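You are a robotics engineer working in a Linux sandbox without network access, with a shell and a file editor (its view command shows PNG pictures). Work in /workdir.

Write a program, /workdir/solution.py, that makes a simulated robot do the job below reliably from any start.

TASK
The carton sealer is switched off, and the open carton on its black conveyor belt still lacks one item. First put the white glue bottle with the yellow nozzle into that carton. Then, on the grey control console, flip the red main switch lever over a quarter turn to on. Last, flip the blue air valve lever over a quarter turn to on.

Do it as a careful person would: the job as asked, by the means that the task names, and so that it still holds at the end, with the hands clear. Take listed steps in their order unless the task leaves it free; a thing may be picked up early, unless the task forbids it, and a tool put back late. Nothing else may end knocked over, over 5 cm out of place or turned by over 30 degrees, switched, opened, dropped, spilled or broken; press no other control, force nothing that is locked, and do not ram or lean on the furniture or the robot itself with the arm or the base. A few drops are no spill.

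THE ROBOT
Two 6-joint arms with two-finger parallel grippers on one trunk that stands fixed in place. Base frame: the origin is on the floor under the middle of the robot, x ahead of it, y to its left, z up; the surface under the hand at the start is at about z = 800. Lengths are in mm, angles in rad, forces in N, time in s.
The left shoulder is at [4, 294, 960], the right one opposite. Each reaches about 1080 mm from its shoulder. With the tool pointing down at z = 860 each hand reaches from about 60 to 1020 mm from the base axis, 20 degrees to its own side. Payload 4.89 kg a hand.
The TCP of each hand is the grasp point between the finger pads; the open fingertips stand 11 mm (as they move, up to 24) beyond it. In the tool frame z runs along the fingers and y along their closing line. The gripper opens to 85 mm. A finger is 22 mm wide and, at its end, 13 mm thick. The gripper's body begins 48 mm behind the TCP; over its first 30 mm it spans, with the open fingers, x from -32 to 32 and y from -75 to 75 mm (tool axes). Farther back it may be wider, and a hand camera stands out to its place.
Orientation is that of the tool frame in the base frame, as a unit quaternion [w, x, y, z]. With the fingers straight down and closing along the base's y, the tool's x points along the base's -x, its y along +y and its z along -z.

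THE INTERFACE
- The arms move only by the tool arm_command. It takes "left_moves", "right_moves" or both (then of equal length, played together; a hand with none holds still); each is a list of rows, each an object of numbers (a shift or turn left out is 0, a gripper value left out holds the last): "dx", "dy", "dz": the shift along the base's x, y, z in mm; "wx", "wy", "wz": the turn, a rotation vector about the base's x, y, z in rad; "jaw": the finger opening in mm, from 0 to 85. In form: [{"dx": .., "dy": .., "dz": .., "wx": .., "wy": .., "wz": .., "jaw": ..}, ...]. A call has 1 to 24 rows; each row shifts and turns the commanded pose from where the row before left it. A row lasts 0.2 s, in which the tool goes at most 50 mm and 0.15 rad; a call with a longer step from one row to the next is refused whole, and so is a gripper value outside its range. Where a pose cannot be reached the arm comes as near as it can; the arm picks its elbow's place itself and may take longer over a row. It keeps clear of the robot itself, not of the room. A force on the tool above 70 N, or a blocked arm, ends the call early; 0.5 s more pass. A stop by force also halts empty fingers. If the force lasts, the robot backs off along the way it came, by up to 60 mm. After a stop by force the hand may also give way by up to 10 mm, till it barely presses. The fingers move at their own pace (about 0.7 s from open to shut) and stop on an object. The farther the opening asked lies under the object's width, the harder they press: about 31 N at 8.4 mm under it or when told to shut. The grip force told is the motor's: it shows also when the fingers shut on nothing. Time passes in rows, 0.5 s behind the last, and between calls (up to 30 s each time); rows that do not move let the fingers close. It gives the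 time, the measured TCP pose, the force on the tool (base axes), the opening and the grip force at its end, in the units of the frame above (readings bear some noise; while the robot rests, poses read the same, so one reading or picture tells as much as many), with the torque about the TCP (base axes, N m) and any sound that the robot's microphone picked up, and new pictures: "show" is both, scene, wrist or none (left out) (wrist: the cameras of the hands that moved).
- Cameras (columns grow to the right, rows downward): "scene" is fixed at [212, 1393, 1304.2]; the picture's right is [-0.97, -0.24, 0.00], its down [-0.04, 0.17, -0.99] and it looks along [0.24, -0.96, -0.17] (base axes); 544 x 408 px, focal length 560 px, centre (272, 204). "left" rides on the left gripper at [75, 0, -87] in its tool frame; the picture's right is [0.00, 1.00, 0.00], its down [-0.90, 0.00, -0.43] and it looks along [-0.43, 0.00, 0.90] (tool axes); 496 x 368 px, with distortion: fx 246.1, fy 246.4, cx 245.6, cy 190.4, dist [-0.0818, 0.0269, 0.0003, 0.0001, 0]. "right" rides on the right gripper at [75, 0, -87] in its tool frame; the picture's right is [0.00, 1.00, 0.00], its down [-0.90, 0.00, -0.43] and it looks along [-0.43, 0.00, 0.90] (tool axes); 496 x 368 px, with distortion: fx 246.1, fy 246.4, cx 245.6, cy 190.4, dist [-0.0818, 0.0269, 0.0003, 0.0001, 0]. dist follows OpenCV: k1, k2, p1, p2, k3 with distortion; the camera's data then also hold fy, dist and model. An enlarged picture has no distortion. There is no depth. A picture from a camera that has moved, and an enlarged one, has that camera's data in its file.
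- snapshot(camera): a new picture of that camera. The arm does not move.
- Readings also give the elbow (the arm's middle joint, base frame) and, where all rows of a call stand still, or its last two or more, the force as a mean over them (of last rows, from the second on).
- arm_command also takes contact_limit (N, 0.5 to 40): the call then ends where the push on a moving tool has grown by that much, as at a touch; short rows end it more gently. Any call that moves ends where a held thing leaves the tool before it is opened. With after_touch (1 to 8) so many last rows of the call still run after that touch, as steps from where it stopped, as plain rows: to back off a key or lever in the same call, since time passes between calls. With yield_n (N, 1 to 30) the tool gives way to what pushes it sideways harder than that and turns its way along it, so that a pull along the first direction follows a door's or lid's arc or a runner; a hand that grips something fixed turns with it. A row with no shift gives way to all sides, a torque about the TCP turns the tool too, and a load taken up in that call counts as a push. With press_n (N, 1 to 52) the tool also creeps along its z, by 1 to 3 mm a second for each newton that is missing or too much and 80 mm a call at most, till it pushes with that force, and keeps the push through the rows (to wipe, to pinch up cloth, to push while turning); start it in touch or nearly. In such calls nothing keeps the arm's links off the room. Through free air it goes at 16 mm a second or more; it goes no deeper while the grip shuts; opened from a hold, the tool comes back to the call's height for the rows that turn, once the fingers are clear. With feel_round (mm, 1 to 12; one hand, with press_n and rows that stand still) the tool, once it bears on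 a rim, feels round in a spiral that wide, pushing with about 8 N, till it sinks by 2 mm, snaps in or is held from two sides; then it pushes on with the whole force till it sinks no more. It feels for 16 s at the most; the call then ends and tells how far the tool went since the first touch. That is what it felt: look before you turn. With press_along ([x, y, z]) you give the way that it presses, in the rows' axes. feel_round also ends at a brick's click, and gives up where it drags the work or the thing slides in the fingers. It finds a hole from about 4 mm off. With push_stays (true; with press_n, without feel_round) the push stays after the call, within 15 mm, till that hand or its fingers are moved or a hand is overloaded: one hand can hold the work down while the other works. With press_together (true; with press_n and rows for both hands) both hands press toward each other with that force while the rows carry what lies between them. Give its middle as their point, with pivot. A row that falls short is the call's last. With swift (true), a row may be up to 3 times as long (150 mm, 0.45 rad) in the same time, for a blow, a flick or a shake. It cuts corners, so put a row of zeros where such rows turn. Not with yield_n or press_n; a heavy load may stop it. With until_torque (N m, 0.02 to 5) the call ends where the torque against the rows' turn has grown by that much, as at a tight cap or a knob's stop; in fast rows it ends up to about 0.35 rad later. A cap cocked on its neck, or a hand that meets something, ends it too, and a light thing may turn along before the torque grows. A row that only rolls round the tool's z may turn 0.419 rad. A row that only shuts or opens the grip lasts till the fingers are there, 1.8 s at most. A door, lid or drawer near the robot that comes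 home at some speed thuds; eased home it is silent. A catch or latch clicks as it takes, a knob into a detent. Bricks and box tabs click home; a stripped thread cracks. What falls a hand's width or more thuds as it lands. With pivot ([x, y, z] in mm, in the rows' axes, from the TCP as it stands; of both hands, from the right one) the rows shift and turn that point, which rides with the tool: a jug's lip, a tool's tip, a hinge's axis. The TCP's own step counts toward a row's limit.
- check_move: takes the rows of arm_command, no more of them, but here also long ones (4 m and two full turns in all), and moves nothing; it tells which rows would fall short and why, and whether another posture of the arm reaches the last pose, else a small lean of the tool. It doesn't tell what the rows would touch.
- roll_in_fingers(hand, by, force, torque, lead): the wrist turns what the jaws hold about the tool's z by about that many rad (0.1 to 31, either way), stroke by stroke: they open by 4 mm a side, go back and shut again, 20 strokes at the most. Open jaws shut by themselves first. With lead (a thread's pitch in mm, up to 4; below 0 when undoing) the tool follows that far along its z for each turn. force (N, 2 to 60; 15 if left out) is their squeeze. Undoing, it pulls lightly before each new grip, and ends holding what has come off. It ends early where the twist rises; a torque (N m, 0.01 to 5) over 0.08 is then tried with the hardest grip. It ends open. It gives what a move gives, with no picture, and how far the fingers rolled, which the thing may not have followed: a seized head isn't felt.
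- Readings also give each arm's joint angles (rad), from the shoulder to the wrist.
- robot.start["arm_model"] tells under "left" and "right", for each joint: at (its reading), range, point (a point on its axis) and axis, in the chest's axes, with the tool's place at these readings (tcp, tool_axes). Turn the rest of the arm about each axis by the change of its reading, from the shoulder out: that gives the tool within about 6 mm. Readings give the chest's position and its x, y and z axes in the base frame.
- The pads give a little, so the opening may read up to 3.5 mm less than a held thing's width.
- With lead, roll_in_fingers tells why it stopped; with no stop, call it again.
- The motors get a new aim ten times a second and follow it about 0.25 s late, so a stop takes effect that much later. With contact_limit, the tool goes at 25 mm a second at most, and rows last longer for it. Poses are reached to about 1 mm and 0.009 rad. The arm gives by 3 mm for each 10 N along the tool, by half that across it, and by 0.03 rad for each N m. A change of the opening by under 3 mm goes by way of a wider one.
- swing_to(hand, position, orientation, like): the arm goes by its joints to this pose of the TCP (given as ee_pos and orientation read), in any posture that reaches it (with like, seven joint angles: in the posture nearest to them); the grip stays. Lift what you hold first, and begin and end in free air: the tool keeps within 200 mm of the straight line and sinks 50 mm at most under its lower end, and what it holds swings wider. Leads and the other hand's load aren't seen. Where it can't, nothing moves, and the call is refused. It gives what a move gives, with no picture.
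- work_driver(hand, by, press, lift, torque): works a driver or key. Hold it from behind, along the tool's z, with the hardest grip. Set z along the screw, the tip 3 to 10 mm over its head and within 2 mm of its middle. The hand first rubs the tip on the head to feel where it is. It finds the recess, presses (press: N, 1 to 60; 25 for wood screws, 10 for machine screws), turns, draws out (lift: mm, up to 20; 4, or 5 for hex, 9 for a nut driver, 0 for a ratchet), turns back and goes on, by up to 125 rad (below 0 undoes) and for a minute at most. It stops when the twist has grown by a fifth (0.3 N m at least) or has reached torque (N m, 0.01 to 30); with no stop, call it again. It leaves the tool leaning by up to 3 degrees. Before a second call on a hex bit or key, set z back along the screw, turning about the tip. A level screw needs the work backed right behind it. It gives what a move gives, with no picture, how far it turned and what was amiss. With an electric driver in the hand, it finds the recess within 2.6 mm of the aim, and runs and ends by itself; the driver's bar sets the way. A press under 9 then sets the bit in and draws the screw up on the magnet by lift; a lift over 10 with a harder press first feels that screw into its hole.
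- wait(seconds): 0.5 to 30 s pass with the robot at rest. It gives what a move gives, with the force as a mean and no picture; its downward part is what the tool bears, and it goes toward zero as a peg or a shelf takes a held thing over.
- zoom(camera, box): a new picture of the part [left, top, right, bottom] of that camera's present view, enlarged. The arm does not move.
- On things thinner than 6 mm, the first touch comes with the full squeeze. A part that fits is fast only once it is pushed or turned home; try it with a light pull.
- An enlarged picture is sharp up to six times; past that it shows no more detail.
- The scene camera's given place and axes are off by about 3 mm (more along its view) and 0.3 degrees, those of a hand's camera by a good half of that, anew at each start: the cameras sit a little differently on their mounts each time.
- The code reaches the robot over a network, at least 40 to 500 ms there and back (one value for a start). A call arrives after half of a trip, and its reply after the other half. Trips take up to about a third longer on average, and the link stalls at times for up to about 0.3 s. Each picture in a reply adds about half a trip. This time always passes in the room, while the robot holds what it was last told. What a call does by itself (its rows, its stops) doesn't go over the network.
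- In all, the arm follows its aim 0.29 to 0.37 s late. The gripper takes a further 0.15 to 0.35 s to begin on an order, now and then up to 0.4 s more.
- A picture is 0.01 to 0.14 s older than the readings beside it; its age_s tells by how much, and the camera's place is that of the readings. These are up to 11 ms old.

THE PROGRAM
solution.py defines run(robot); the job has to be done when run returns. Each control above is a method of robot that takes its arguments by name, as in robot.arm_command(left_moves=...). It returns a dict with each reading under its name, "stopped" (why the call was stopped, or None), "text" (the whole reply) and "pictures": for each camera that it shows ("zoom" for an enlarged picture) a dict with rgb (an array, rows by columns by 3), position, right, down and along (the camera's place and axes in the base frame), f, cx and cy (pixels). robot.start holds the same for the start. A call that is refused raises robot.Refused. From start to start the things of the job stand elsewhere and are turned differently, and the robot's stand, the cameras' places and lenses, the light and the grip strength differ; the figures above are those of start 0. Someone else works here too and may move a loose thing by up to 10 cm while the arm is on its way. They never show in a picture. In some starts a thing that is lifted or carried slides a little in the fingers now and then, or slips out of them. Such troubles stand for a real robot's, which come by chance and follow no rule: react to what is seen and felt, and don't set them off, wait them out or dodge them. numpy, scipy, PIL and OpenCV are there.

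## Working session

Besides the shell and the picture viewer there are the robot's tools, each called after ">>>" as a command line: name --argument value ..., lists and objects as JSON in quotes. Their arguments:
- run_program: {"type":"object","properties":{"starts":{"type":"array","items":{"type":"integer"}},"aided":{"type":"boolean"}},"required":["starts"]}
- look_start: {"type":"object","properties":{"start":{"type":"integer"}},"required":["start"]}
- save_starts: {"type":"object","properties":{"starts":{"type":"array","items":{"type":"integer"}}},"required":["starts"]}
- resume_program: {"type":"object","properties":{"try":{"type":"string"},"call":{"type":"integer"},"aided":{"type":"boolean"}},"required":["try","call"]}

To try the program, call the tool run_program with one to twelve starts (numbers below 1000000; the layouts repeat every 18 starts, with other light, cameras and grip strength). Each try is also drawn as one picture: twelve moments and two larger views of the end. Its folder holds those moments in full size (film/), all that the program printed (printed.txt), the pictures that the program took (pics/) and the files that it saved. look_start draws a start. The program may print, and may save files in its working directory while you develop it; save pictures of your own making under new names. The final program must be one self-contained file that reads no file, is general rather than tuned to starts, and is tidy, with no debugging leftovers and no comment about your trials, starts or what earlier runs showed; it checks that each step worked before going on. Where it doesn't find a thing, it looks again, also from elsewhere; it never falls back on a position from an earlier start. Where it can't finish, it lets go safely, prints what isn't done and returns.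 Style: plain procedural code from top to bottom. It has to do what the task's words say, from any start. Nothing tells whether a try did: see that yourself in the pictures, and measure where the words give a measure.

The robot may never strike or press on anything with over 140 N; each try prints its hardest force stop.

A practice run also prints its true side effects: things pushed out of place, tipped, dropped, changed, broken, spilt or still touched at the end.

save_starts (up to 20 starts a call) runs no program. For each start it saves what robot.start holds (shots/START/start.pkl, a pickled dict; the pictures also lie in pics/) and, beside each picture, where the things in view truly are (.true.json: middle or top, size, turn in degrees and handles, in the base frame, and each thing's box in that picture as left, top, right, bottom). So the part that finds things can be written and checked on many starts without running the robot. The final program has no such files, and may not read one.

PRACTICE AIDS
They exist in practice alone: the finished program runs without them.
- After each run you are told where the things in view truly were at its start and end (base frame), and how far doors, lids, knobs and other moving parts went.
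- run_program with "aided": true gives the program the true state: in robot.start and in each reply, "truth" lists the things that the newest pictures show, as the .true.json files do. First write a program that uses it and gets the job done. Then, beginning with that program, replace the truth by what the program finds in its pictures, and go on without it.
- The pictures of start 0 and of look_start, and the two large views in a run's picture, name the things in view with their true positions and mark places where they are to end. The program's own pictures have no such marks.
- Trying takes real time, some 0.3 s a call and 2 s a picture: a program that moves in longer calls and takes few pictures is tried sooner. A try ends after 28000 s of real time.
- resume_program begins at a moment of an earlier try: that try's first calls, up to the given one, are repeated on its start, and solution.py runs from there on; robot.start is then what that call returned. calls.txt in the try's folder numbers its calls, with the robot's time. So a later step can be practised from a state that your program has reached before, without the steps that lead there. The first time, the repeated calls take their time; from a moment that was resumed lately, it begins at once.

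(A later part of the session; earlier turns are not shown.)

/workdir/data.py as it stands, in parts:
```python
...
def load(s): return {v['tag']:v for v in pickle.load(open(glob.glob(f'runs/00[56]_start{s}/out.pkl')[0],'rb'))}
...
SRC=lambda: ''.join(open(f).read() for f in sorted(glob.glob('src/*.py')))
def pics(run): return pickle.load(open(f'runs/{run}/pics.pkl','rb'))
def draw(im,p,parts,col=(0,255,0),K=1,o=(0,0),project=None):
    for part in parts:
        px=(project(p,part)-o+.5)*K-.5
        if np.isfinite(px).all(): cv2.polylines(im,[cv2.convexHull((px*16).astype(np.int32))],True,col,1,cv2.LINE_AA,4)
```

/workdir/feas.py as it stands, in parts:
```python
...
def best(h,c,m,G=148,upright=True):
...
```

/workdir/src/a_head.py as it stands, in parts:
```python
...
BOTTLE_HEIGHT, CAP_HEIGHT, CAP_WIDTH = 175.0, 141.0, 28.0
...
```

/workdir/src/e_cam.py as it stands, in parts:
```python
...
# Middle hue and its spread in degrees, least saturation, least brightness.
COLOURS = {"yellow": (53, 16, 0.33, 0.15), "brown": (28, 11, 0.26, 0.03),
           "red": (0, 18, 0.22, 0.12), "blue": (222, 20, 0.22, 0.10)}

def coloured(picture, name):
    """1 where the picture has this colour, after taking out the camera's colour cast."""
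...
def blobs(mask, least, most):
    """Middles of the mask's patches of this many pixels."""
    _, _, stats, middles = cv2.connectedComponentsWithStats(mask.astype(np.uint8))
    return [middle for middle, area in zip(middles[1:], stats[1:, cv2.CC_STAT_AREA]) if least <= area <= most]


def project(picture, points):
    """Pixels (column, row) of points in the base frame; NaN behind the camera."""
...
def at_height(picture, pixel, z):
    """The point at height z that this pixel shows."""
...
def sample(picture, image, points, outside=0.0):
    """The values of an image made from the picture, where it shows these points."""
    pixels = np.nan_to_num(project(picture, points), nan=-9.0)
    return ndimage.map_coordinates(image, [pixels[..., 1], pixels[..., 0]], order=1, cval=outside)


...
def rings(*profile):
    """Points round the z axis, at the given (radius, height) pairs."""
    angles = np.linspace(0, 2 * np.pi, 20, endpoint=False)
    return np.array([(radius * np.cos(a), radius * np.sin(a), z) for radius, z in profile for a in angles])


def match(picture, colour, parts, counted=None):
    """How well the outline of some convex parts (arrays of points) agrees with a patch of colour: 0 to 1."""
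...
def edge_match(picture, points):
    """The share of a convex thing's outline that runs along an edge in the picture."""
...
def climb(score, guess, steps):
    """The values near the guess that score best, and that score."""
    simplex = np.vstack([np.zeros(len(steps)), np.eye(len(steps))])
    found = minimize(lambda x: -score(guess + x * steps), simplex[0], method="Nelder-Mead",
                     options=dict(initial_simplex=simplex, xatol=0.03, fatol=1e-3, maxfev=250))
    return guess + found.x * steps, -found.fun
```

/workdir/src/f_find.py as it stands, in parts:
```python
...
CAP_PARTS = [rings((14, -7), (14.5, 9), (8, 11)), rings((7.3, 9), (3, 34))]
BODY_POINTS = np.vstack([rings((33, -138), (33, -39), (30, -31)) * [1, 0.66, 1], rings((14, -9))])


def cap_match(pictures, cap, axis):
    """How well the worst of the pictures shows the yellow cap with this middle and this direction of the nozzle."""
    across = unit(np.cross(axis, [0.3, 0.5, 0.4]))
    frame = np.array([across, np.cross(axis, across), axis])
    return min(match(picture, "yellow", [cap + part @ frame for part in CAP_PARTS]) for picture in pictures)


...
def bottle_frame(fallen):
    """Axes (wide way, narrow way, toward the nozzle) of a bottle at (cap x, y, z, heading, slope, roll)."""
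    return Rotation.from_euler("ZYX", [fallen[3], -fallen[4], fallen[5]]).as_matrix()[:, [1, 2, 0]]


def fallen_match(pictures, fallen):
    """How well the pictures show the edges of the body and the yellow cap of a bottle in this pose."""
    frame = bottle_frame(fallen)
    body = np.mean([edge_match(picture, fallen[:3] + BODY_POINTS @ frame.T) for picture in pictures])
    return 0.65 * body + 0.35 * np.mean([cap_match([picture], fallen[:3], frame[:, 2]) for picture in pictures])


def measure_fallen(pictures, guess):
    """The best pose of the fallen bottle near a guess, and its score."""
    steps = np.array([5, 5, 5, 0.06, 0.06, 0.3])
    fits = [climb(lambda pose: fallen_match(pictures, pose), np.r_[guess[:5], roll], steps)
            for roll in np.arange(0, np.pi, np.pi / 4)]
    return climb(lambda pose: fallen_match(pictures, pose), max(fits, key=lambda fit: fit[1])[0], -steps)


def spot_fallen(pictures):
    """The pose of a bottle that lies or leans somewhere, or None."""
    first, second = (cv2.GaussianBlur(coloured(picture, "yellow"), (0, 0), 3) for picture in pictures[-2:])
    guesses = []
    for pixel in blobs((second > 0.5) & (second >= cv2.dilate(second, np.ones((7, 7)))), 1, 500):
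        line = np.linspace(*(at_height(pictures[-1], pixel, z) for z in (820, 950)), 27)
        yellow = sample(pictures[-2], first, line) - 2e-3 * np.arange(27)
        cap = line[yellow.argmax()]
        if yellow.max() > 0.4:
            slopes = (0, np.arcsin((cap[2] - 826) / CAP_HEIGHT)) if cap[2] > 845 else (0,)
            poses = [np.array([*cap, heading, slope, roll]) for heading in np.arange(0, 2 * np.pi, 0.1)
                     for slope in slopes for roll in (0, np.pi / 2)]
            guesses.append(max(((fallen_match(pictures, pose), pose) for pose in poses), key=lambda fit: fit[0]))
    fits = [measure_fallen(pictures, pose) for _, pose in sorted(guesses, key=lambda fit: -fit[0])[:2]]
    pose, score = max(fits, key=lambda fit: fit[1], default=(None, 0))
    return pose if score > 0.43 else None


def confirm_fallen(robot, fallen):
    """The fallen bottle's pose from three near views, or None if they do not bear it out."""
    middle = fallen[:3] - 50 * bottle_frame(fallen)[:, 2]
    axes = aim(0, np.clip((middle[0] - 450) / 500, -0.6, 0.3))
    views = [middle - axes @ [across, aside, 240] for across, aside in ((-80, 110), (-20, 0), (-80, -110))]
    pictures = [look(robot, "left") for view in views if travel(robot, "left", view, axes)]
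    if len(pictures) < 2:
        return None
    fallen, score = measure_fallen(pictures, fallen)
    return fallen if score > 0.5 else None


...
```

```bash
cd /workdir && cat dev.py drop.py data.py summ.py lg.py; ls runs | tail -60
```

```text
# ================= dev only
import pickle, time, functools
np.set_printoptions(precision=2, suppress=True, linewidth=200)
_LOG = open('log.txt', 'w'); _depth = [0]; _T = {}; _pics = []
def _s(v):
    if isinstance(v, dict): return '<pic>' if 'rgb' in v else '{' + ','.join('%s:%s' % (k, _s(x)) for k, x in v.items()) + '}'
    if isinstance(v, (list, tuple)): return '[%d]' % len(v) if len(v) > 6 else '(' + ','.join(_s(x) for x in v) + ')'
    if isinstance(v, np.ndarray): return str(v) if v.size < 8 else '<arr>'
    if isinstance(v, (float, np.floating)): return '%.2f' % v
    return str(v) if isinstance(v, (str, int, bool, np.bool_, type(None))) else ''
def log(*a): print('%6.1f' % latest.get('time', 0), ' ' * _depth[0], *a, file=_LOG, flush=True)
def _wrap(name, args=False):
    f = globals()[name]
    def g(*a, **k):
        _depth[0] += 1; t = time.process_time()
        try: r = f(*a, **k)
        finally: _depth[0] -= 1
        t = time.process_time() - t
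        log(name, _s([x for x in a if isinstance(x, str)]) if args else '', '->', _s(r), '(%.1fs)' % t if t > 1 else ''); return r
    globals()[name] = g
for _n in 'spot_carton measure_carton find_carton carton_moved shows_bottle_in spot_standing spot_fallen measure_fallen confirm_fallen grip_body lay_along_strip measure_lever_ find_bottle spot_levers choose_hand grip_cap cap_in_hand put_back bring_in stand_up pack_bottle'.split():
    if _n in globals(): _wrap(_n)
_ml = measure_lever
def measure_lever(p, c, xy):
    r = _ml(p, c, xy)
    if latest['time'] > 20: log('lever', c, _s(r))
    return r
for _n in 'plan_release turn_on'.split(): _wrap(_n, True)
_note = note
def note(r):
    _note(r)
    if r.get('stopped'): log('STOP', r['stopped'][:70], latest['left_ee_pos'], latest['right_ee_pos'])
    if r.get('heard'): log('HEARD', r['heard'])
    for h in SIDE:
        F = np.linalg.norm(latest[h + '_wrist_force'])
        if F > 12: log('FORCE', h, latest[h + '_wrist_force'], latest[h + '_wrist_torque'])
        w = latest[h + '_width']
        if abs(w - _T.get(h, w)) > 1.5: log('width', h, w, 'z', latest[h + '_ee_pos'][2])
        _T[h] = w
    for c, p in r.get('pictures', {}).items():
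        _pics.append(dict({k: v for k, v in p.items()}, cam=c, time=latest['time'], pose={h: pose_now(h) for h in SIDE}))
    for t in r.get('truth', []):
        n = t['name']; t.setdefault('centre', t.get('top'))
        if 'now' not in t and n not in ('craft glue bottle', 'open carton') and t['centre'] is not None:
            c = np.array(t['centre'], float); known = _T.setdefault('K' + n, [])
            if not any(np.linalg.norm(c - k) < 6 for k in known):
                known.append(c)
                if latest['time'] > 32: log('NEWPOS', n, c)
        if n in ('craft glue bottle', 'open carton') or 'flap of the open' in n or n in ('main switch', 'air valve'):
            key = n + (str(t['centre'][1] > 560)[0] if n == 'open carton' else '')
            v = np.array([*t['centre'], t.get('yaw', t.get('now', 0)), t.get('tilt', 0)], float)
            if n == 'open carton': v[2] = 0
            held = n.startswith('craft') and any(latest[h + '_width'] < 33 and np.linalg.norm(v[:3] - latest[h + '_ee_pos']) < 150 for h in SIDE)
            if held:
                h = min(SIDE, key=lambda h: latest[h + '_width']); p, R = pose_now(h); key += ' in hand'; v = R.T @ (v[:3] - p)
            if key not in _T and 'flap' in n: _T[key] = v
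            if key not in _T or np.abs(v - _T[key]).max() > 2.1: log('TRUTH', key, v); _T[key] = v
    return r
_run = run
def run(robot):
    try: _run(robot)
    finally: pickle.dump(_pics, open('pics.pkl', 'wb'))

_travel = travel
def travel(robot, hand, tcp, axes):
    r = _travel(robot, hand, tcp, axes)
    if not r: log('travel False', hand, np.array(tcp), pose_now(hand)[0])
    return r
_route = route
def route(hand, goal, tool):
    r = _route(hand, goal, tool)
    qs = [q for q in (inverse(hand, *p) for p in r) if q is not None]
    for k, b in obstacles.items():
        c = clearances(hand, np.array(qs), tool, b).min()
        if c < 25: log('NEAR', k, hand, '%.0f' % c, r[-1][0])
    return r

import random
_move = move; _drops = [0]
def move(robot, hand, poses, step=45.0, **o):
    if not _drops[0] and 25 < width_now(hand) < 33 and step == 45 and len(poses) > 3 and pose_now(hand)[0][2] > 1250:
        _drops[0] = 1
        k = max(1, int(len(poses) * random.uniform(0.05, 0.75)))
        _move(robot, hand, poses[:k]); log('DEV DROP', pose_now(hand)[0]); set_jaw(robot, hand, 60); set_jaw(robot, hand, 0); return False
    return _move(robot, hand, poses, step, **o)
import pickle,glob,json,numpy as np,cv2
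L={int(k):v for k,v in json.load(open('layouts.json')).items()}
def load(s): return {v['tag']:v for v in pickle.load(open(glob.glob(f'runs/00[56]_start{s}/out.pkl')[0],'rb'))}
def runpic(f):
    p=json.load(open(f[:-4]+'.json')); p={k:(np.array(v) if isinstance(v,list) else v) for k,v in p.items()}; p['rgb']=cv2.imread(f)[...,::-1].copy(); return p
SRC=lambda: ''.join(open(f).read() for f in sorted(glob.glob('src/*.py')))
def pics(run): return pickle.load(open(f'runs/{run}/pics.pkl','rb'))
def draw(im,p,parts,col=(0,255,0),K=1,o=(0,0),project=None):
    for part in parts:
        px=(project(p,part)-o+.5)*K-.5
        if np.isfinite(px).all(): cv2.polylines(im,[cv2.convexHull((px*16).astype(np.int32))],True,col,1,cv2.LINE_AA,4)
import sys,glob,re
pat=sys.argv[2] if len(sys.argv)>2 else 'STOP|HEARD|FORCE|False|None|TRUTH (craft|open|back|lead|trail|front)|measure_carton|choose_hand|put_back|stand_up'
for d in sorted(glob.glob(f'runs/{sys.argv[1]}_start*'),key=lambda d:int(d.split('start')[1])):
    print('==',d,'layout',int(d.split('start')[1])%18,open(d+'/printed.txt').read().strip()[-200:])
    for l in open(d+'/log.txt'):
        if re.search(pat,l) and not re.search('torque grew|HEARD click|carton_moved  -> False',l):
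            print(re.sub(r' +',' ',l.rstrip()).replace('TRUTH ','T:').replace('craft glue ','').replace('stopped in row','row')[:110])
import sys,re
run,t0,t1=sys.argv[1],float(sys.argv[2]),float(sys.argv[3]); skip=sys.argv[4] if len(sys.argv)>4 else 'measure_fallen|spot_fallen -> None|spot_standing -> None'
for l in open(f'runs/{run}/log.txt'):
    try: t=float(l.split()[0])
    except: continue
    if t0<=t<=t1 and not re.search(skip,re.sub(' +',' ',l)): print(re.sub(r' +',' ',l.rstrip()).replace('TRUTH ','T:').replace('craft glue ','')[:125])
008_start20
008_start21
008_start22
008_start23
008_start24
008_start25
008_start26
008_start4
008_start40
009_start0
009_start1
010_start0
010_start16
011_start0
011_start16
012_start1
012_start11
012_start2
012_start3
012_start4
012_start5
012_start6
012_start7
013_start13
013_start5
013_start9
014_start9
015_start10
015_start12
015_start13
015_start14
015_start15
015_start17
015_start3
015_start8
015_start9
016_start14
016_start5
017_start9
018_start27
018_start28
018_start29
018_start30
018_start31
018_start32
018_start33
018_start34
018_start35
018_start36
018_start37
018_start39
019_start41
019_start43
019_start47
019_start50
019_start52
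019_start54
020_start14
020_start50
021_start54
```

```bash
cd /workdir && python3 lg.py 019_start52 40 400 'measure_fallen|spot_standing -> None' | head -70; ls runs/019_start52 runs/019_start52/pics | head -20; nproc
```

```text
 46.2 width right 70.3 z 1399.4
 55.9 NEWPOS light bulb box [505. 239. 859.]
 55.9 NEWPOS light bulb box [510. 339. 859.]
 57.0 spot_standing -> [248.94 215.62 941. ]
 59.0 NEWPOS small wax polish tin [510. 449. 836.]
 59.0 NEWPOS box of wood screws [605. 249. 826.]
 59.0 NEWPOS box of wood screws [605. 109. 826.]
 59.0 NEWPOS light bulb box [610. 379. 859.]
 59.0 spot_standing -> [248.77 215.52 941. ]
 63.3 spot_standing -> [248.59 215.17 941. ]
 65.9 width right 29.4 z 951.2
 65.9 T:bottle in hand [-17.73 -0.18 60.69]
 65.9 grip_cap -> True
 65.9 cap_in_hand -> -1.48
 68.8 width right 14.0 z 990.9
 68.8 T:bottle in hand [-25.72 -0.5 89.31]
 70.8 STOP stopped in row 6 (right hand): the force on the tool changed by as muc [398.9, 681.3, 1401.4] [251.0, 213.2, 980.4
 73.1 width right 70.6 z 980.5
 73.1 put_back -> None
 73.1 bring_in -> False
 99.3 spot_standing -> [248.92 213.98 941. ]
 99.3 find_bottle -> ([248.92 213.98 941. ],None)
 99.3 carton_moved -> False
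 99.3 choose_hand -> right
 117.7 spot_standing -> [247.98 214.92 941. ]
 119.7 spot_standing -> [248.4 214.49 941. ]
 123.8 spot_standing -> [248.06 214.45 941. ]
 126.4 width right 29.3 z 951.4
 126.4 T:bottle in hand [-14.46 -0.27 61.94]
 126.4 grip_cap -> True
 126.4 cap_in_hand -> 6.41
 129.2 width right 12.9 z 991.0
 129.2 T:bottle in hand [-22.84 -0.82 90.34]
 131.2 STOP stopped in row 6 (right hand): the force on the tool changed by as muc [400.8, 680.8, 1402.2] [252.5, 213.9, 980.
 133.5 width right 70.8 z 981.3
 133.5 T:bottle [248. 216. 887. 143. 0.]
 133.5 put_back -> None
 133.5 bring_in -> False
 159.8 spot_standing -> [247.63 214.44 941. ]
 159.8 find_bottle -> ([247.63 214.44 941. ],None)
 159.8 carton_moved -> False
 159.8 choose_hand -> right
 178.0 spot_standing -> [246.31 214.77 941. ]
 180.0 spot_standing -> [246.45 214.56 941. ]
 184.2 spot_standing -> [246.32 214.38 941. ]
 187.0 width right 29.2 z 952.0
 187.0 T:bottle in hand [-15.39 -0.64 62.27]
 187.0 grip_cap -> True
 187.0 cap_in_hand -> 4.47
 190.1 cap_in_hand -> 4.49
 192.6 cap_in_hand -> 4.80
 194.9 cap_in_hand -> 4.40
 197.4 DEV DROP [ 380. 104.8 1364. ]
 199.3 HEARD thud
 199.3 width right 60.6 z 1363.7
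 199.3 T:bottle [463. 196. 821. 110. 90.]
 201.5 width right 0.0 z 1363.6
 203.6 width right 70.2 z 1363.6
 203.6 put_back -> None
 203.6 bring_in -> False (1.6s)
 226.9 spot_fallen -> None (4.8s)
 234.7 NEWPOS light bulb box [504. 267. 859.]
 234.7 spot_fallen -> None (7.4s)
 245.7 spot_fallen -> [520.3 216.07 832.1 4.6 0.1 2.72] (6.5s)
 256.6 NEWPOS small enamel tin [610. 489. 836.]
 259.3 NEWPOS lid [630. 609. 953.]
 259.3 NEWPOS contact cleaner can [630. 609. 881.]
 262.1 NEWPOS rubber stamp [510. 640. 839.]
 262.1 confirm_fallen -> None (1.5s)
 269.4 spot_fallen -> [512.22 193.96 852.44 1.61 0. 0.4 ] (10.8s)
runs/019_start52:
calls.txt
film
film.png
log.txt
pics
pics.pkl
printed.txt
solution.py

runs/019_start52/pics:
000_left.json
000_left.png
000_right.json
000_right.png
000_scene.json
000_scene.png
002_right.json
002_right.png
007_left.json
2
```

```bash
cd /workdir && python3 lg.py 019_start43 40 400 | head -50; grep -l "spot_fallen  -> \[" runs/*/log.txt
```

```text
 46.8 NEWPOS light bulb box [479. 290. 859.]
 46.8 NEWPOS box of wood screws [574. 200. 826.]
 48.1 spot_standing -> [379.07 3.49 941. ]
 50.4 NEWPOS light bulb box [579. 330. 859.]
 50.4 spot_standing -> [379.08 3.01 941. ]
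 55.0 NEWPOS small wax polish tin [479. 400. 836.]
 55.0 spot_standing -> [378.96 2.47 941. ]
 57.8 width left 29.7 z 952.1
 57.8 T:bottle in hand [11.63 0.23 63.12]
 57.8 grip_cap -> True
 57.8 cap_in_hand -> 0.44
 60.9 cap_in_hand -> 0.48
 63.5 cap_in_hand -> 0.36
 66.2 cap_in_hand -> 0.29
 68.8 DEV DROP [ 521.8 14.3 1339.2]
 70.8 HEARD thud, click
 70.8 width left 59.7 z 1339.0
 70.8 T:bottle [ 543. -116. 882. 3. 92.]
 73.3 width left 0.0 z 1339.1
 75.5 width left 70.6 z 1339.1
 75.5 put_back -> None
 75.5 bring_in -> False (1.2s)
 85.5 spot_fallen -> [ 537.98 -166.02 891.75 4.39 0.53 1.04] (6.3s)
 105.5 confirm_fallen -> [ 544.83 -168.67 882.1 4.71 0. 3.01] (2.4s)
 105.5 find_bottle -> (None,[ 544.83 -168.67 882.1 4.71 0. 3.01]) (9.0s)
 110.2 width left 85.1 z 1085.5
 120.9 STOP stopped in row 19 (left hand): the force on the tool changed by as muc [545.9, -97.7, 900.4] [401.4, -399.9, 1400
 134.0 STOP stopped in row 18 (left hand): the force on the tool changed by as muc [546.3, -62.1, 900.8] [401.5, -399.9, 1400
 147.5 STOP stopped in row 19 (left hand): the force on the tool changed by as muc [545.5, -118.1, 900.6] [401.4, -399.9, 140
 152.4 grip_body -> None
 152.4 lay_along_strip -> False
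 163.0 spot_fallen -> [ 539.58 -169.26 889.35 4.41 0.49 1.11] (5.2s)
 181.7 confirm_fallen -> [ 542.16 -168.33 885.23 4.69 0.03 3.04] (3.7s)
 181.7 find_bottle -> (None,[ 542.16 -168.33 885.23 4.69 0.03 3.04]) (9.1s)
 198.0 STOP stopped in row 20 (left hand): the force on the tool changed by as muc [543.6, -97.6, 900.6] [401.4, -399.9, 1400
 211.3 STOP stopped in row 19 (left hand): the force on the tool changed by as muc [545.1, -62.6, 900.5] [401.5, -399.9, 1400
 224.8 STOP stopped in row 19 (left hand): the force on the tool changed by as muc [543.2, -117.5, 900.3] [401.4, -399.9, 140
 229.7 grip_body -> None
 229.7 lay_along_strip -> False
 240.3 spot_fallen -> [ 537.09 -164.94 894.81 4.37 0.56 1.09] (6.4s)
 260.4 confirm_fallen -> [ 544.68 -169.3 881.97 4.71 0.01 3.02] (3.6s)
 260.4 find_bottle -> (None,[ 544.68 -169.3 881.97 4.71 0.01 3.02]) (10.3s)
 276.3 STOP stopped in row 19 (left hand): the force on the tool changed by as muc [545.4, -98.8, 900.5] [401.4, -399.9, 1400
 289.7 STOP stopped in row 19 (left hand): the force on the tool changed by as muc [544.7, -63.7, 900.8] [401.4, -399.9, 1400
 303.0 STOP stopped in row 19 (left hand): the force on the tool changed by as muc [544.2, -118.8, 900.3] [401.5, -399.9, 140
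 307.9 grip_body -> None
 307.9 lay_along_strip -> False
 318.5 spot_fallen -> [ 537.42 -165.44 894.48 4.36 0.56 1.1 ] (8.1s)
 340.2 confirm_fallen -> [ 545.73 -169.72 879.95 4.67 0.09 1.23] (3.2s)
 340.2 find_bottle -> (None,[ 545.73 -169.72 879.95 4.67 0.09 1.23]) (11.6s)
runs/013_start13/log.txt
runs/013_start5/log.txt
runs/013_start9/log.txt
runs/015_start9/log.txt
runs/017_start9/log.txt
runs/019_start41/log.txt
runs/019_start43/log.txt
runs/019_start47/log.txt
runs/019_start50/log.txt
runs/019_start52/log.txt
runs/019_start54/log.txt
```

```bash
cd /workdir && cat > v.py <<'E'
from data import *
P=[p for p in pics('019_start43') if 85<p['time']<110]
Q=[p for p in pics('019_start52') if 215<p['time']<262]
print([(round(p['time']),p['cam']) for p in P+Q])
ims=[p['rgb'] for p in P[-3:]+Q[:6]]
while len(ims)%3: ims.append(ims[0]*0)
cv2.imwrite('view/a.png',np.vstack([np.hstack(ims[i:i+3]) for i in range(0,len(ims),3)])[...,::-1])
E
python3 v.py
```

```text
[(86, 'left'), (100, 'left'), (103, 'left'), (106, 'left'), (222, 'left'), (227, 'left'), (235, 'left'), (246, 'left'), (257, 'left'), (259, 'left')]
```

View /workdir/view/a.png

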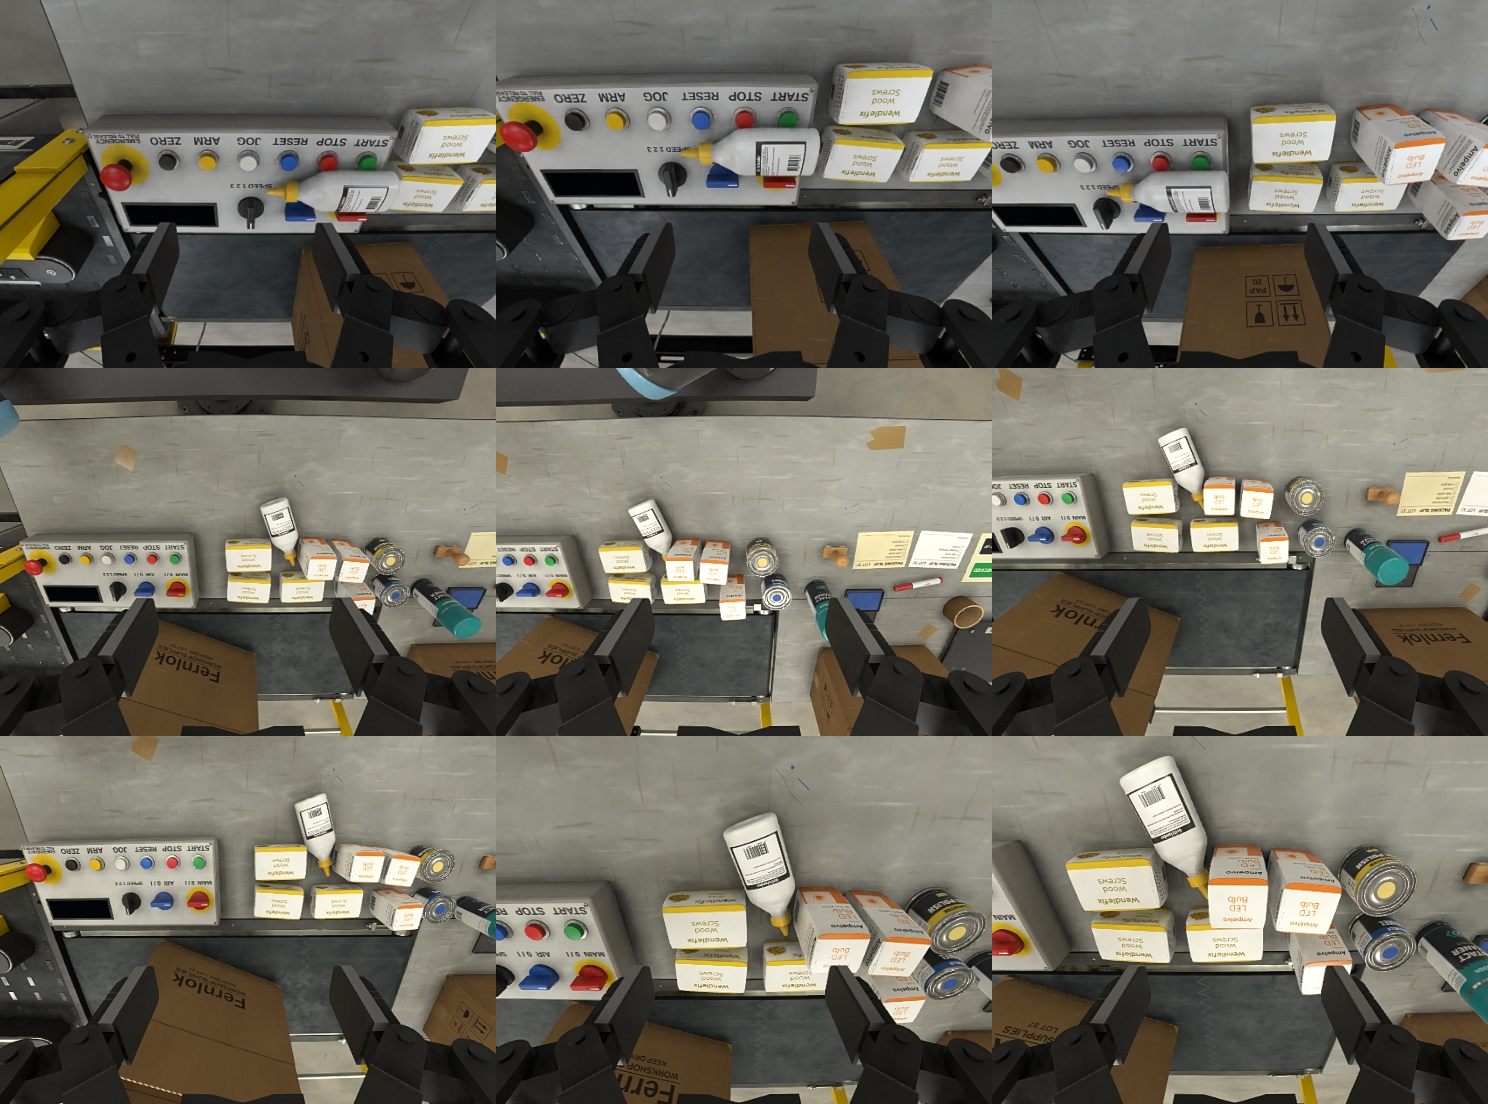

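```bash
cd /workdir && cat > mkset.py <<'E'
# collects the survey pictures (and near pictures) that show a fallen bottle, with its true middle
from data import *
import re,os
out=[]
for d in sorted(glob.glob('runs/*')):
    if not os.path.exists(d+'/pics.pkl') or not os.path.exists(d+'/log.txt'): continue
    ev=[]
    for l in open(d+'/log.txt'):
        m=re.match(r'\s*([\d.]+)\s+TRUTH craft glue bottle( in hand)? \[(.*)\]',l)
        if m: ev.append((float(m[1]),None if m[2] else np.array(m[3].split(),float)))
    if not any(v is not None and v[4]>20 for t,v in ev): continue
    P=pics(d[5:]); groups={}
    for p in P:
        if p['cam']!='left' : continue
        e=[(t,v) for t,v in ev if t<=p['time']+0.06]
        if not e or e[-1][1] is None or e[-1][1][4]<20: continue
        tcp,ax=p['pose']['left']
        if ax[2,2]>-0.75: continue
        p['survey']=abs(tcp[2]-1300)<6 and ax[2,2]<-0.995
        groups.setdefault(tuple(np.round(e[-1][1][:3]/12)),[e[-1][1],[]])[1].append({k:v for k,v in p.items() if k not in('hsv','slopes','yellow','brown','red','blue','uncovered')})
    for k,(v,ps) in groups.items():
        seen=set();q=[]
        for p in ps:
            key=tuple(np.round(p['pose']['left'][0]/25))
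            if key not in seen: seen.add(key); q.append(p)
        if sum(p['survey'] for p in q)>=2:
            out.append(dict(run=d[5:],truth=v,pics=q)); print(len(out)-1,d[5:],v,sum(p['survey'] for p in q),sum(not p['survey'] for p in q))
pickle.dump(out,open('fallen.pkl','wb'))
E
python3 mkset.py
```

```text
0 012_start3 [496.  -5. 831. -96.  90.] 6 0
1 013_start13 [305. 318. 821. -39.  90.] 2 5
2 013_start5 [312. 158. 821.  43.  90.] 2 3
3 013_start5 [385. -17. 822. 179.  90.] 2 4
4 013_start5 [347. 229. 821. 129.  90.] 2 3
5 013_start9 [258. 349. 821.  80.  90.] 7 10
6 015_start9 [191. 178. 821. -72.  90.] 8 5
7 017_start9 [265. 163. 821. -16.  90.] 2 3
8 017_start9 [336. -68. 821.  -1.  90.] 2 3
9 019_start41 [453.  91. 849. -77.  69.] 2 3
10 019_start41 [ 389.  -17.  822. -180.   90.] 2 3
11 019_start43 [ 543. -116.  882.    3.   92.] 2 4
12 019_start47 [378. 170. 821. -23.  90.] 2 3
13 019_start47 [390. -59. 821.  -4.  90.] 2 3
14 019_start50 [ 440.   60.  821. -147.   90.] 2 3
15 019_start50 [303.   8. 821.  36.  90.] 2 3
16 019_start50 [335. -73. 821.   0.  91.] 2 5
17 019_start50 [ 280. -173.  821.  -27.   90.] 6 6
18 019_start50 [418.  19. 821. -95.  90.] 2 3
19 019_start52 [463. 196. 821. 110.  90.] 8 23
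20 019_start54 [362. 456. 821.  37.  90.] 2 3
21 019_start54 [340. -69. 821. 180.  92.] 2 3
22 019_start54 [ 342.  -11.  821. -180.   90.] 2 3
23 019_start54 [ 297.  127.  821. -159.   90.] 2 3
24 019_start54 [ 299.  120.  821. -161.   90.] 2 3
25 019_start54 [339. -63. 821.   0.  92.] 2 4
```

```bash
cd /workdir && cat > v.py <<'E'
from data import *
exec(SRC())
S=pickle.load(open('fallen.pkl','rb'))
tiles=[]
for i,s in enumerate(S):
    v=s['truth']; best=None
    ps=[p for p in s['pics'] if (lambda q:(60<q[0]<436 and 50<q[1]<230))(project(p,v[:3]))] or s['pics']
    ps=ps[:3]+ps[3:][-3:]
    for sgn in (1,-1):
        h=np.radians(v[3]+90*sgn); sl=np.radians(90-v[4]) if v[4]<88 else 0
        ax=np.array([np.cos(h)*np.cos(sl),np.sin(h)*np.cos(sl),np.sin(sl)])
        for roll in (0,np.pi/2):
            g=np.r_[v[:3]+53.5*ax,h,sl,roll]
            f=climb(lambda x:fallen_match(ps,x),g,np.array([2,2,2,.02,.02,.1]))
            if best is None or f[1]>best[1]: best=f
    s['pose']=best[0]; print(i,np.round(best[0],2),round(best[1],2))
    p=[p for p in s['pics'] if p['survey']][1]
    c=project(p,v[:3]).astype(int); o=c-50
    im=cv2.copyMakeBorder(p['rgb'],200,200,200,200,0)[o[1]+200:o[1]+300,o[0]+200:o[0]+300]
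    im=cv2.resize(im,None,fx=2,fy=2,interpolation=cv2.INTER_CUBIC)
    fr=bottle_frame(best[0])
    draw(im,p,[best[0][:3]+BODY_POINTS@fr.T],K=2,o=o,project=project)
    cv2.putText(im,str(i),(2,14),0,.5,(255,0,0),2)
    tiles.append(im)
    for p in s['pics']:
        for k in ('hsv','slopes','yellow'): p.pop(k,None)
pickle.dump(S,open('fallen.pkl','wb'))
while len(tiles)%7: tiles.append(tiles[0]*0)
cv2.imwrite('view/a.png',np.vstack([np.hstack(tiles[i:i+7]) for i in range(0,len(tiles),7)])[...,::-1])
E
python3 v.py
```

```text
0 [ 5.5106e+02 -1.3580e+01  8.3325e+02 -9.0000e-02  1.0000e-02  1.8400e+00] 0.52
1 [ 2.7718e+02  2.7494e+02  8.2276e+02 -2.2400e+00 -1.0000e-02 -5.0000e-02] 0.57
2 [ 2.7712e+02  1.9494e+02  8.2165e+02  2.3300e+00 -1.0000e-02 -6.0000e-02] 0.63
3 [ 3.8666e+02 -7.1330e+01  8.2187e+02  4.7000e+00  0.0000e+00  6.0000e-02] 0.63
4 [ 3.8834e+02  2.6125e+02  8.2223e+02  6.9000e-01 -0.0000e+00  4.0000e-02] 0.65
5 [2.0650e+02 3.5821e+02 8.2176e+02 2.9700e+00 0.0000e+00 1.0000e-02] 0.62
6 [ 1.4038e+02  1.6129e+02  8.2381e+02 -2.8300e+00  0.0000e+00  3.0000e-02] 0.66
7 [ 2.4962e+02  1.1316e+02  8.2351e+02 -1.8500e+00  0.0000e+00 -4.0000e-02] 0.66
8 [ 3.3457e+02 -1.1951e+02  8.2160e+02 -1.5800e+00 -0.0000e+00 -3.0000e-02] 0.67
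9 [ 4.9941e+02  1.0118e+02  8.6768e+02  2.4000e-01  3.8000e-01 -0.0000e+00] 0.55
10 [ 3.8822e+02 -6.9590e+01  8.2099e+02 -1.5700e+00  1.0000e-02  4.0000e-02] 0.63
11 [ 5.4535e+02 -1.6660e+02  8.8220e+02 -1.5800e+00  4.0000e-02 -3.0000e-02] 0.6
12 [ 3.5749e+02  1.2078e+02  8.2096e+02 -1.9800e+00  1.0000e-02  4.0000e-02] 0.67
13 [ 3.8630e+02 -1.1248e+02  8.2098e+02 -1.6400e+00 -0.0000e+00  6.0000e-02] 0.67
14 [ 4.6717e+02  1.4030e+01  8.2176e+02 -1.0000e+00  2.0000e-02  1.0000e-02] 0.6
15 [ 3.3369e+02 -3.4660e+01  8.1979e+02 -9.5000e-01  2.0000e-02 -2.0000e-02] 0.65
16 [ 3.3379e+02 -1.2507e+02  8.1866e+02 -1.5800e+00  2.0000e-02  3.0000e-02] 0.66
17 [ 2.5521e+02 -2.1920e+02  8.2026e+02 -2.0400e+00  2.0000e-02 -3.0000e-02] 0.65
18 [ 3.6620e+02  2.0140e+01  8.1965e+02 -3.2200e+00  1.0000e-02  1.0000e-01] 0.64
19 [5.1220e+02 2.1096e+02 8.2468e+02 3.5000e-01 2.0000e-02 2.0000e-02] 0.57
20 [ 3.3002e+02  4.9974e+02  8.2265e+02  2.2200e+00 -1.0000e-02 -3.0000e-02] 0.64
21 [ 3.3951e+02 -1.1752e+02  8.1977e+02  4.7100e+00 -1.0000e-02  1.0000e-01] 0.64
22 [ 3.4343e+02 -6.1400e+01  8.2113e+02 -1.5700e+00 -1.0000e-02 -1.0000e-01] 0.61
23 [ 2.7990e+02  1.7723e+02  8.2081e+02 -4.3500e+00  0.0000e+00  3.0000e-02] 0.67
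24 [ 2.8282e+02  1.7002e+02  8.2097e+02 -4.3800e+00  0.0000e+00  2.0000e-02] 0.66
25 [ 3.3801e+02 -1.1103e+02  8.2264e+02 -1.5700e+00  3.0000e-02 -5.0000e-02] 0.65
```

View /workdir/view/a.png

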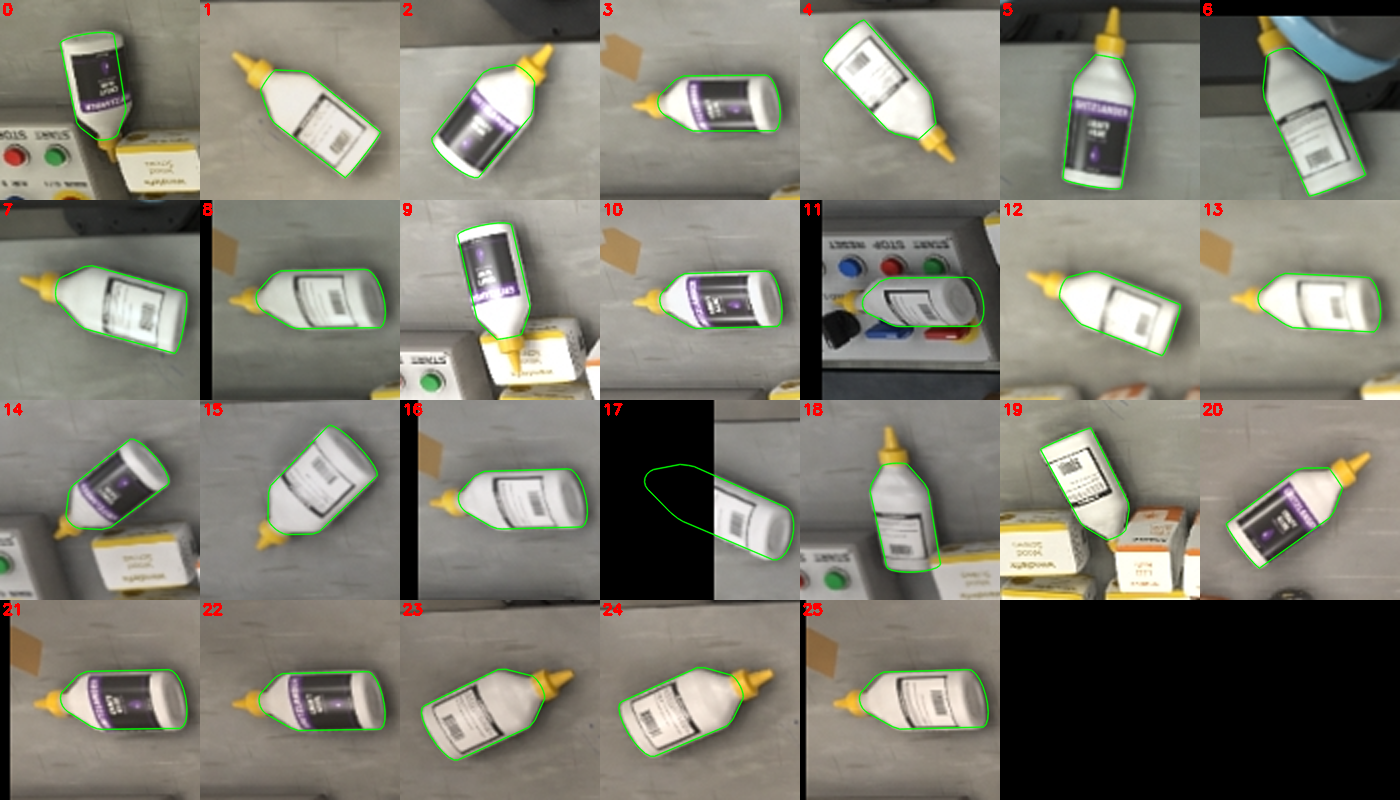

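```bash
cd /workdir && cat > v.py <<'E'
from data import *
exec(SRC())
np.set_printoptions(precision=2,suppress=True)
S=pickle.load(open('fallen.pkl','rb'))
s=S[19]; tiles=[];t2=[]
for p in [p for p in s['pics'] if p['survey']]:
    f=s['pose']; fr=bottle_frame(f)
    c=project(p,f[:3]).astype(int); o=c-50
    cut=lambda im: cv2.resize(cv2.copyMakeBorder(im,300,300,300,300,0)[o[1]+300:o[1]+400,o[0]+300:o[0]+400],None,fx=2,fy=2,interpolation=cv2.INTER_CUBIC)
    y=coloured(p,'yellow'); h=p['hsv']; warm=((h[...,1]>0.25)&((h[...,0]<200)|(h[...,0]>330))&(h[...,2]>0.2))
    tiles.append(np.vstack([cut(p['rgb']),cut(np.dstack([y*255,warm*255,y*0]).astype(np.uint8))]))
    print(p['pose']['left'][0],round(edge_match(p,f[:3]+BODY_POINTS@fr.T),2),round(cap_match([p],f[:3],fr[:,2]),2),h[min(c[1],367),min(c[0],495)])
cv2.imwrite('view/a.png',np.hstack(tiles[:7])[...,::-1])
E
python3 v.py
```

```text
[ 329.8  100.5 1300.7] 0.64 0.55 [42.39  0.25  0.72]
[ 330.5  399.5 1298.8] 0.66 0.14 [40.23  0.18  0.68]
[ 478.9  300.  1302.4] 0.63 0.64 [43.88  0.63  0.69]
[ 480.5   30.  1296.6] 0.58 0.66 [44.03  0.56  0.75]
[ 300.2  -80.1 1299.5] 0.58 0.49 [41.12  0.22  0.67]
[ 262.2  151.  1299.2] 0.67 0.51 [34.62  0.07  0.7 ]
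[ 420.2  499.5 1298.6] 0.6 0.0 [24.25  0.34  0.94]
[ 420.3  750.9 1300.1] 0.31 0.0 [34.53  0.08  0.35]
```

View /workdir/view/a.png

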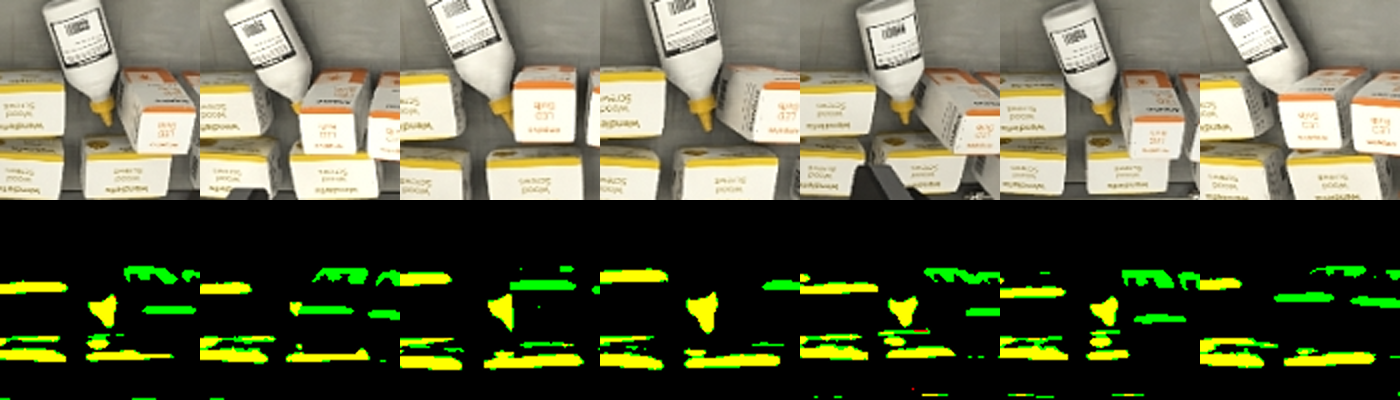

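```bash
cd /workdir && python3 - <<'E'
import re
s=open('src/e_cam.py').read()
s=s.replace('''"brown": (28, 11, 0.26, 0.03),
''','''"brown": (28, 11, 0.26, 0.03), "warm": (30, 40, 0.25, 0.2),
''')
open('src/e_cam.py','w').write(s)
s=open('src/f_find.py').read()
s=s.replace('''rings((14, -9))])
''','''rings((14, -9))])
BODY_INSIDE = np.array([(x, 0, z) for z in range(-132, -24, 4) for x in (-22, -11, 0, 11, 22)])
''')
old=s[s.index('def fallen_match'):s.index('def measure_fallen')]
s=s.replace(old,'''def fallen_match(pictures, fallen):
    """How well the pictures show a bottle in this pose: a yellow cap, and a body with edges and no warm colours."""
    frame = bottle_frame(fallen)
    body, inside = (fallen[:3] + points @ frame.T for points in (BODY_POINTS, BODY_INSIDE))
    return np.mean([0.65 * edge_match(picture, body) + 0.35 * cap_match([picture], fallen[:3], frame[:, 2])
                    - min(sample(picture, coloured(picture, "warm"), inside).mean() * 2, 0.25) for picture in pictures])


''')
old=s[s.index('def spot_fallen'):s.index('def confirm_fallen')]
s=s.replace(old,'''def spot_fallen(pictures):
    """The pose of a bottle that lies or leans somewhere, from two pictures; or None."""
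    yellow = [cv2.GaussianBlur(coloured(picture, "yellow"), (0, 0), 2.5) for picture in pictures]
    guesses = []
    for one, other in ((0, 1), (1, 0)):
        peaks = (yellow[one] > 0.65) & (yellow[one] >= cv2.dilate(yellow[one], np.ones((9, 9))))
        for pixel in blobs(peaks, 1, 500):
            line = np.linspace(*(at_height(pictures[one], pixel, z) for z in (822, 950)), 33)
            seen = sample(pictures[other], yellow[other], line) - 3e-3 * np.arange(33)
            for cap in line[[0] if seen.max() < 0.4 or seen.argmax() < 2 else [0, seen.argmax()]]:
                slopes = (0, np.arcsin((cap[2] - 826) / CAP_HEIGHT)) if cap[2] > 845 else (0,)
                poses = [np.array([*cap, heading, slope, 0]) for heading in np.arange(0, 2 * np.pi, 0.1)
                         for slope in slopes]
                guesses.append(max(((fallen_match([pictures[one]], pose), pose) for pose in poses), key=lambda fit: fit[0]))
    fits = [climb(lambda pose: fallen_match(pictures, pose), pose, FALLEN_STEPS)
            for _, pose in sorted(guesses, key=lambda fit: -fit[0])[:6]]
    pose, score = max(fits, key=lambda fit: fit[1], default=(None, 0))
    return pose, score


''')
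s=s.replace('''    steps = np.array([5, 5, 5, 0.06, 0.06, 0.3])
''','').replace("roll], steps)","roll], FALLEN_STEPS)").replace("-steps)","-FALLEN_STEPS)")
s=s.replace('''

def cap_match''','''FALLEN_STEPS = np.array([5, 5, 5, 0.06, 0.06, 0.3])


def cap_match''',1).replace("(-22, -11, 0, 11, 22)])\nFALLEN","(-22, -11, 0, 11, 22)])\nFALLEN")
open('src/f_find.py','w').write(s)
E
sed -n '/^CAP_PARTS/,/^def cap_match/p' src/f_find.py
cat > tfall.py <<'E'
from data import *
import sys,time
from multiprocessing import Pool
exec(SRC())
np.set_printoptions(precision=2,suppress=True)
S=pickle.load(open('fallen.pkl','rb'))
def job(a):
    i,j=a; s=S[i]; ps=[p for p in s['pics'] if p['survey']][j:j+2]; t=time.process_time()
    pose,score=spot_fallen(ps); f=s['pose']
    vis=''.join('v' if (lambda q:(5<q[0]<490 and 5<q[1]<235))(project(p,f[:3])) else '-' for p in ps)
    if pose is None: return i,j,vis,'none'
    e=np.linalg.norm(pose[:3]-f[:3]); da=(pose[3]-f[3]+np.pi)%(2*np.pi)-np.pi
    return i,j,vis,'%s %.2f e=%.0f da=%.2f (%.0fs) true %.2f'%('OK ' if e<15 and abs(da)<0.15 else 'BAD',score,e,da,time.process_time()-t,fallen_match(ps,f))
jobs=[(i,j) for i,s in enumerate(S) for j in range(sum(p['survey'] for p in s['pics'])-1) if len(sys.argv)<2 or str(i) in sys.argv[1:]]
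cv2.setNumThreads(1)
with Pool(2) as P:
    for r in P.imap(job,jobs): print(*r)
E
OMP_NUM_THREADS=1 OPENBLAS_NUM_THREADS=1 python3 tfall.py
```

```text
CAP_PARTS = [rings((14, -7), (14.5, 9), (8, 11)), rings((7.3, 9), (3, 34))]
BODY_POINTS = np.vstack([rings((33, -138), (33, -39), (30, -31)) * [1, 0.66, 1], rings((14, -9))])
BODY_INSIDE = np.array([(x, 0, z) for z in range(-132, -24, 4) for x in (-22, -11, 0, 11, 22)])
FALLEN_STEPS = np.array([5, 5, 5, 0.06, 0.06, 0.3])


def cap_match(pictures, cap, axis):
0 0 vv OK  0.52 e=8 da=-0.02 (4s) true 0.50
0 1 v- BAD 0.33 e=788 da=1.65 (5s) true 0.25
0 2 -v BAD 0.31 e=847 da=1.92 (6s) true 0.26
0 3 vv OK  0.55 e=7 da=-0.03 (6s) true 0.53
0 4 vv OK  0.51 e=7 da=-0.05 (9s) true 0.54
1 0 vv OK  0.67 e=0 da=0.00 (2s) true 0.67
2 0 vv OK  0.62 e=3 da=-0.00 (3s) true 0.60
3 0 vv OK  0.58 e=2 da=0.01 (4s) true 0.56
4 0 vv OK  0.68 e=2 da=-0.01 (5s) true 0.66
5 0 vv OK  0.60 e=4 da=0.01 (5s) true 0.59
5 1 v- OK  0.41 e=2 da=-0.00 (5s) true 0.38
5 2 -- BAD 0.29 e=470 da=-0.03 (5s) true 0.24
5 3 -v OK  0.46 e=8 da=0.04 (6s) true 0.45
5 4 vv OK  0.65 e=4 da=0.02 (5s) true 0.65
5 5 vv OK  0.66 e=5 da=0.02 (3s) true 0.65
6 0 vv OK  0.66 e=2 da=0.00 (5s) true 0.63
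6 1 v- OK  0.35 e=7 da=0.02 (5s) true 0.34
6 2 -- BAD 0.32 e=498 da=-1.74 (5s) true 0.07
6 3 -v BAD 0.38 e=574 da=1.33 (6s) true 0.36
6 4 vv OK  0.66 e=2 da=0.01 (5s) true 0.66
6 5 v- OK  0.45 e=1 da=0.01 (4s) true 0.45
6 6 -- BAD 0.29 e=405 da=-0.27 (3s) true 0.12
7 0 vv OK  0.67 e=1 da=0.00 (5s) true 0.66
8 0 vv OK  0.61 e=1 da=0.00 (7s) true 0.60
9 0 vv OK  0.59 e=2 da=-0.00 (4s) true 0.59
10 0 vv OK  0.61 e=1 da=0.01 (3s) true 0.59
11 0 vv BAD 0.54 e=13 da=-0.31 (6s) true 0.48
12 0 vv OK  0.67 e=1 da=0.00 (2s) true 0.65
13 0 vv OK  0.61 e=4 da=0.01 (3s) true 0.60
14 0 vv OK  0.57 e=1 da=0.02 (5s) true 0.55
15 0 vv OK  0.63 e=2 da=0.00 (3s) true 0.62
16 0 vv OK  0.63 e=3 da=0.00 (4s) true 0.57
17 0 v- OK  0.45 e=8 da=-0.01 (4s) true 0.42
17 1 -- BAD 0.31 e=431 da=-1.76 (5s) true 0.23
17 2 -- BAD 0.29 e=388 da=0.45 (4s) true 0.30
17 3 -v OK  0.53 e=2 da=-0.00 (5s) true 0.51
17 4 vv OK  0.64 e=3 da=-0.00 (4s) true 0.62
18 0 vv OK  0.68 e=1 da=-0.02 (4s) true 0.66
19 0 vv BAD 0.43 e=12 da=1.30 (4s) true 0.54
19 1 vv BAD 0.48 e=15 da=1.21 (5s) true 0.56
19 2 vv OK  0.64 e=7 da=-0.01 (6s) true 0.62
19 3 vv OK  0.59 e=4 da=-0.00 (7s) true 0.58
19 4 vv BAD 0.53 e=17 da=-0.01 (5s) true 0.58
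19 5 vv OK  0.40 e=12 da=0.03 (5s) true 0.50
19 6 vv BAD 0.32 e=815 da=1.25 (4s) true 0.30
20 0 vv OK  0.65 e=2 da=0.01 (5s) true 0.65
21 0 vv OK  0.57 e=7 da=-0.02 (3s) true 0.56
22 0 vv OK  0.60 e=5 da=0.01 (4s) true 0.58
23 0 vv OK  0.68 e=4 da=-0.00 (4s) true 0.67
24 0 vv OK  0.67 e=5 da=-0.00 (4s) true 0.67
25 0 vv OK  0.62 e=4 da=-0.00 (4s) true 0.59
```

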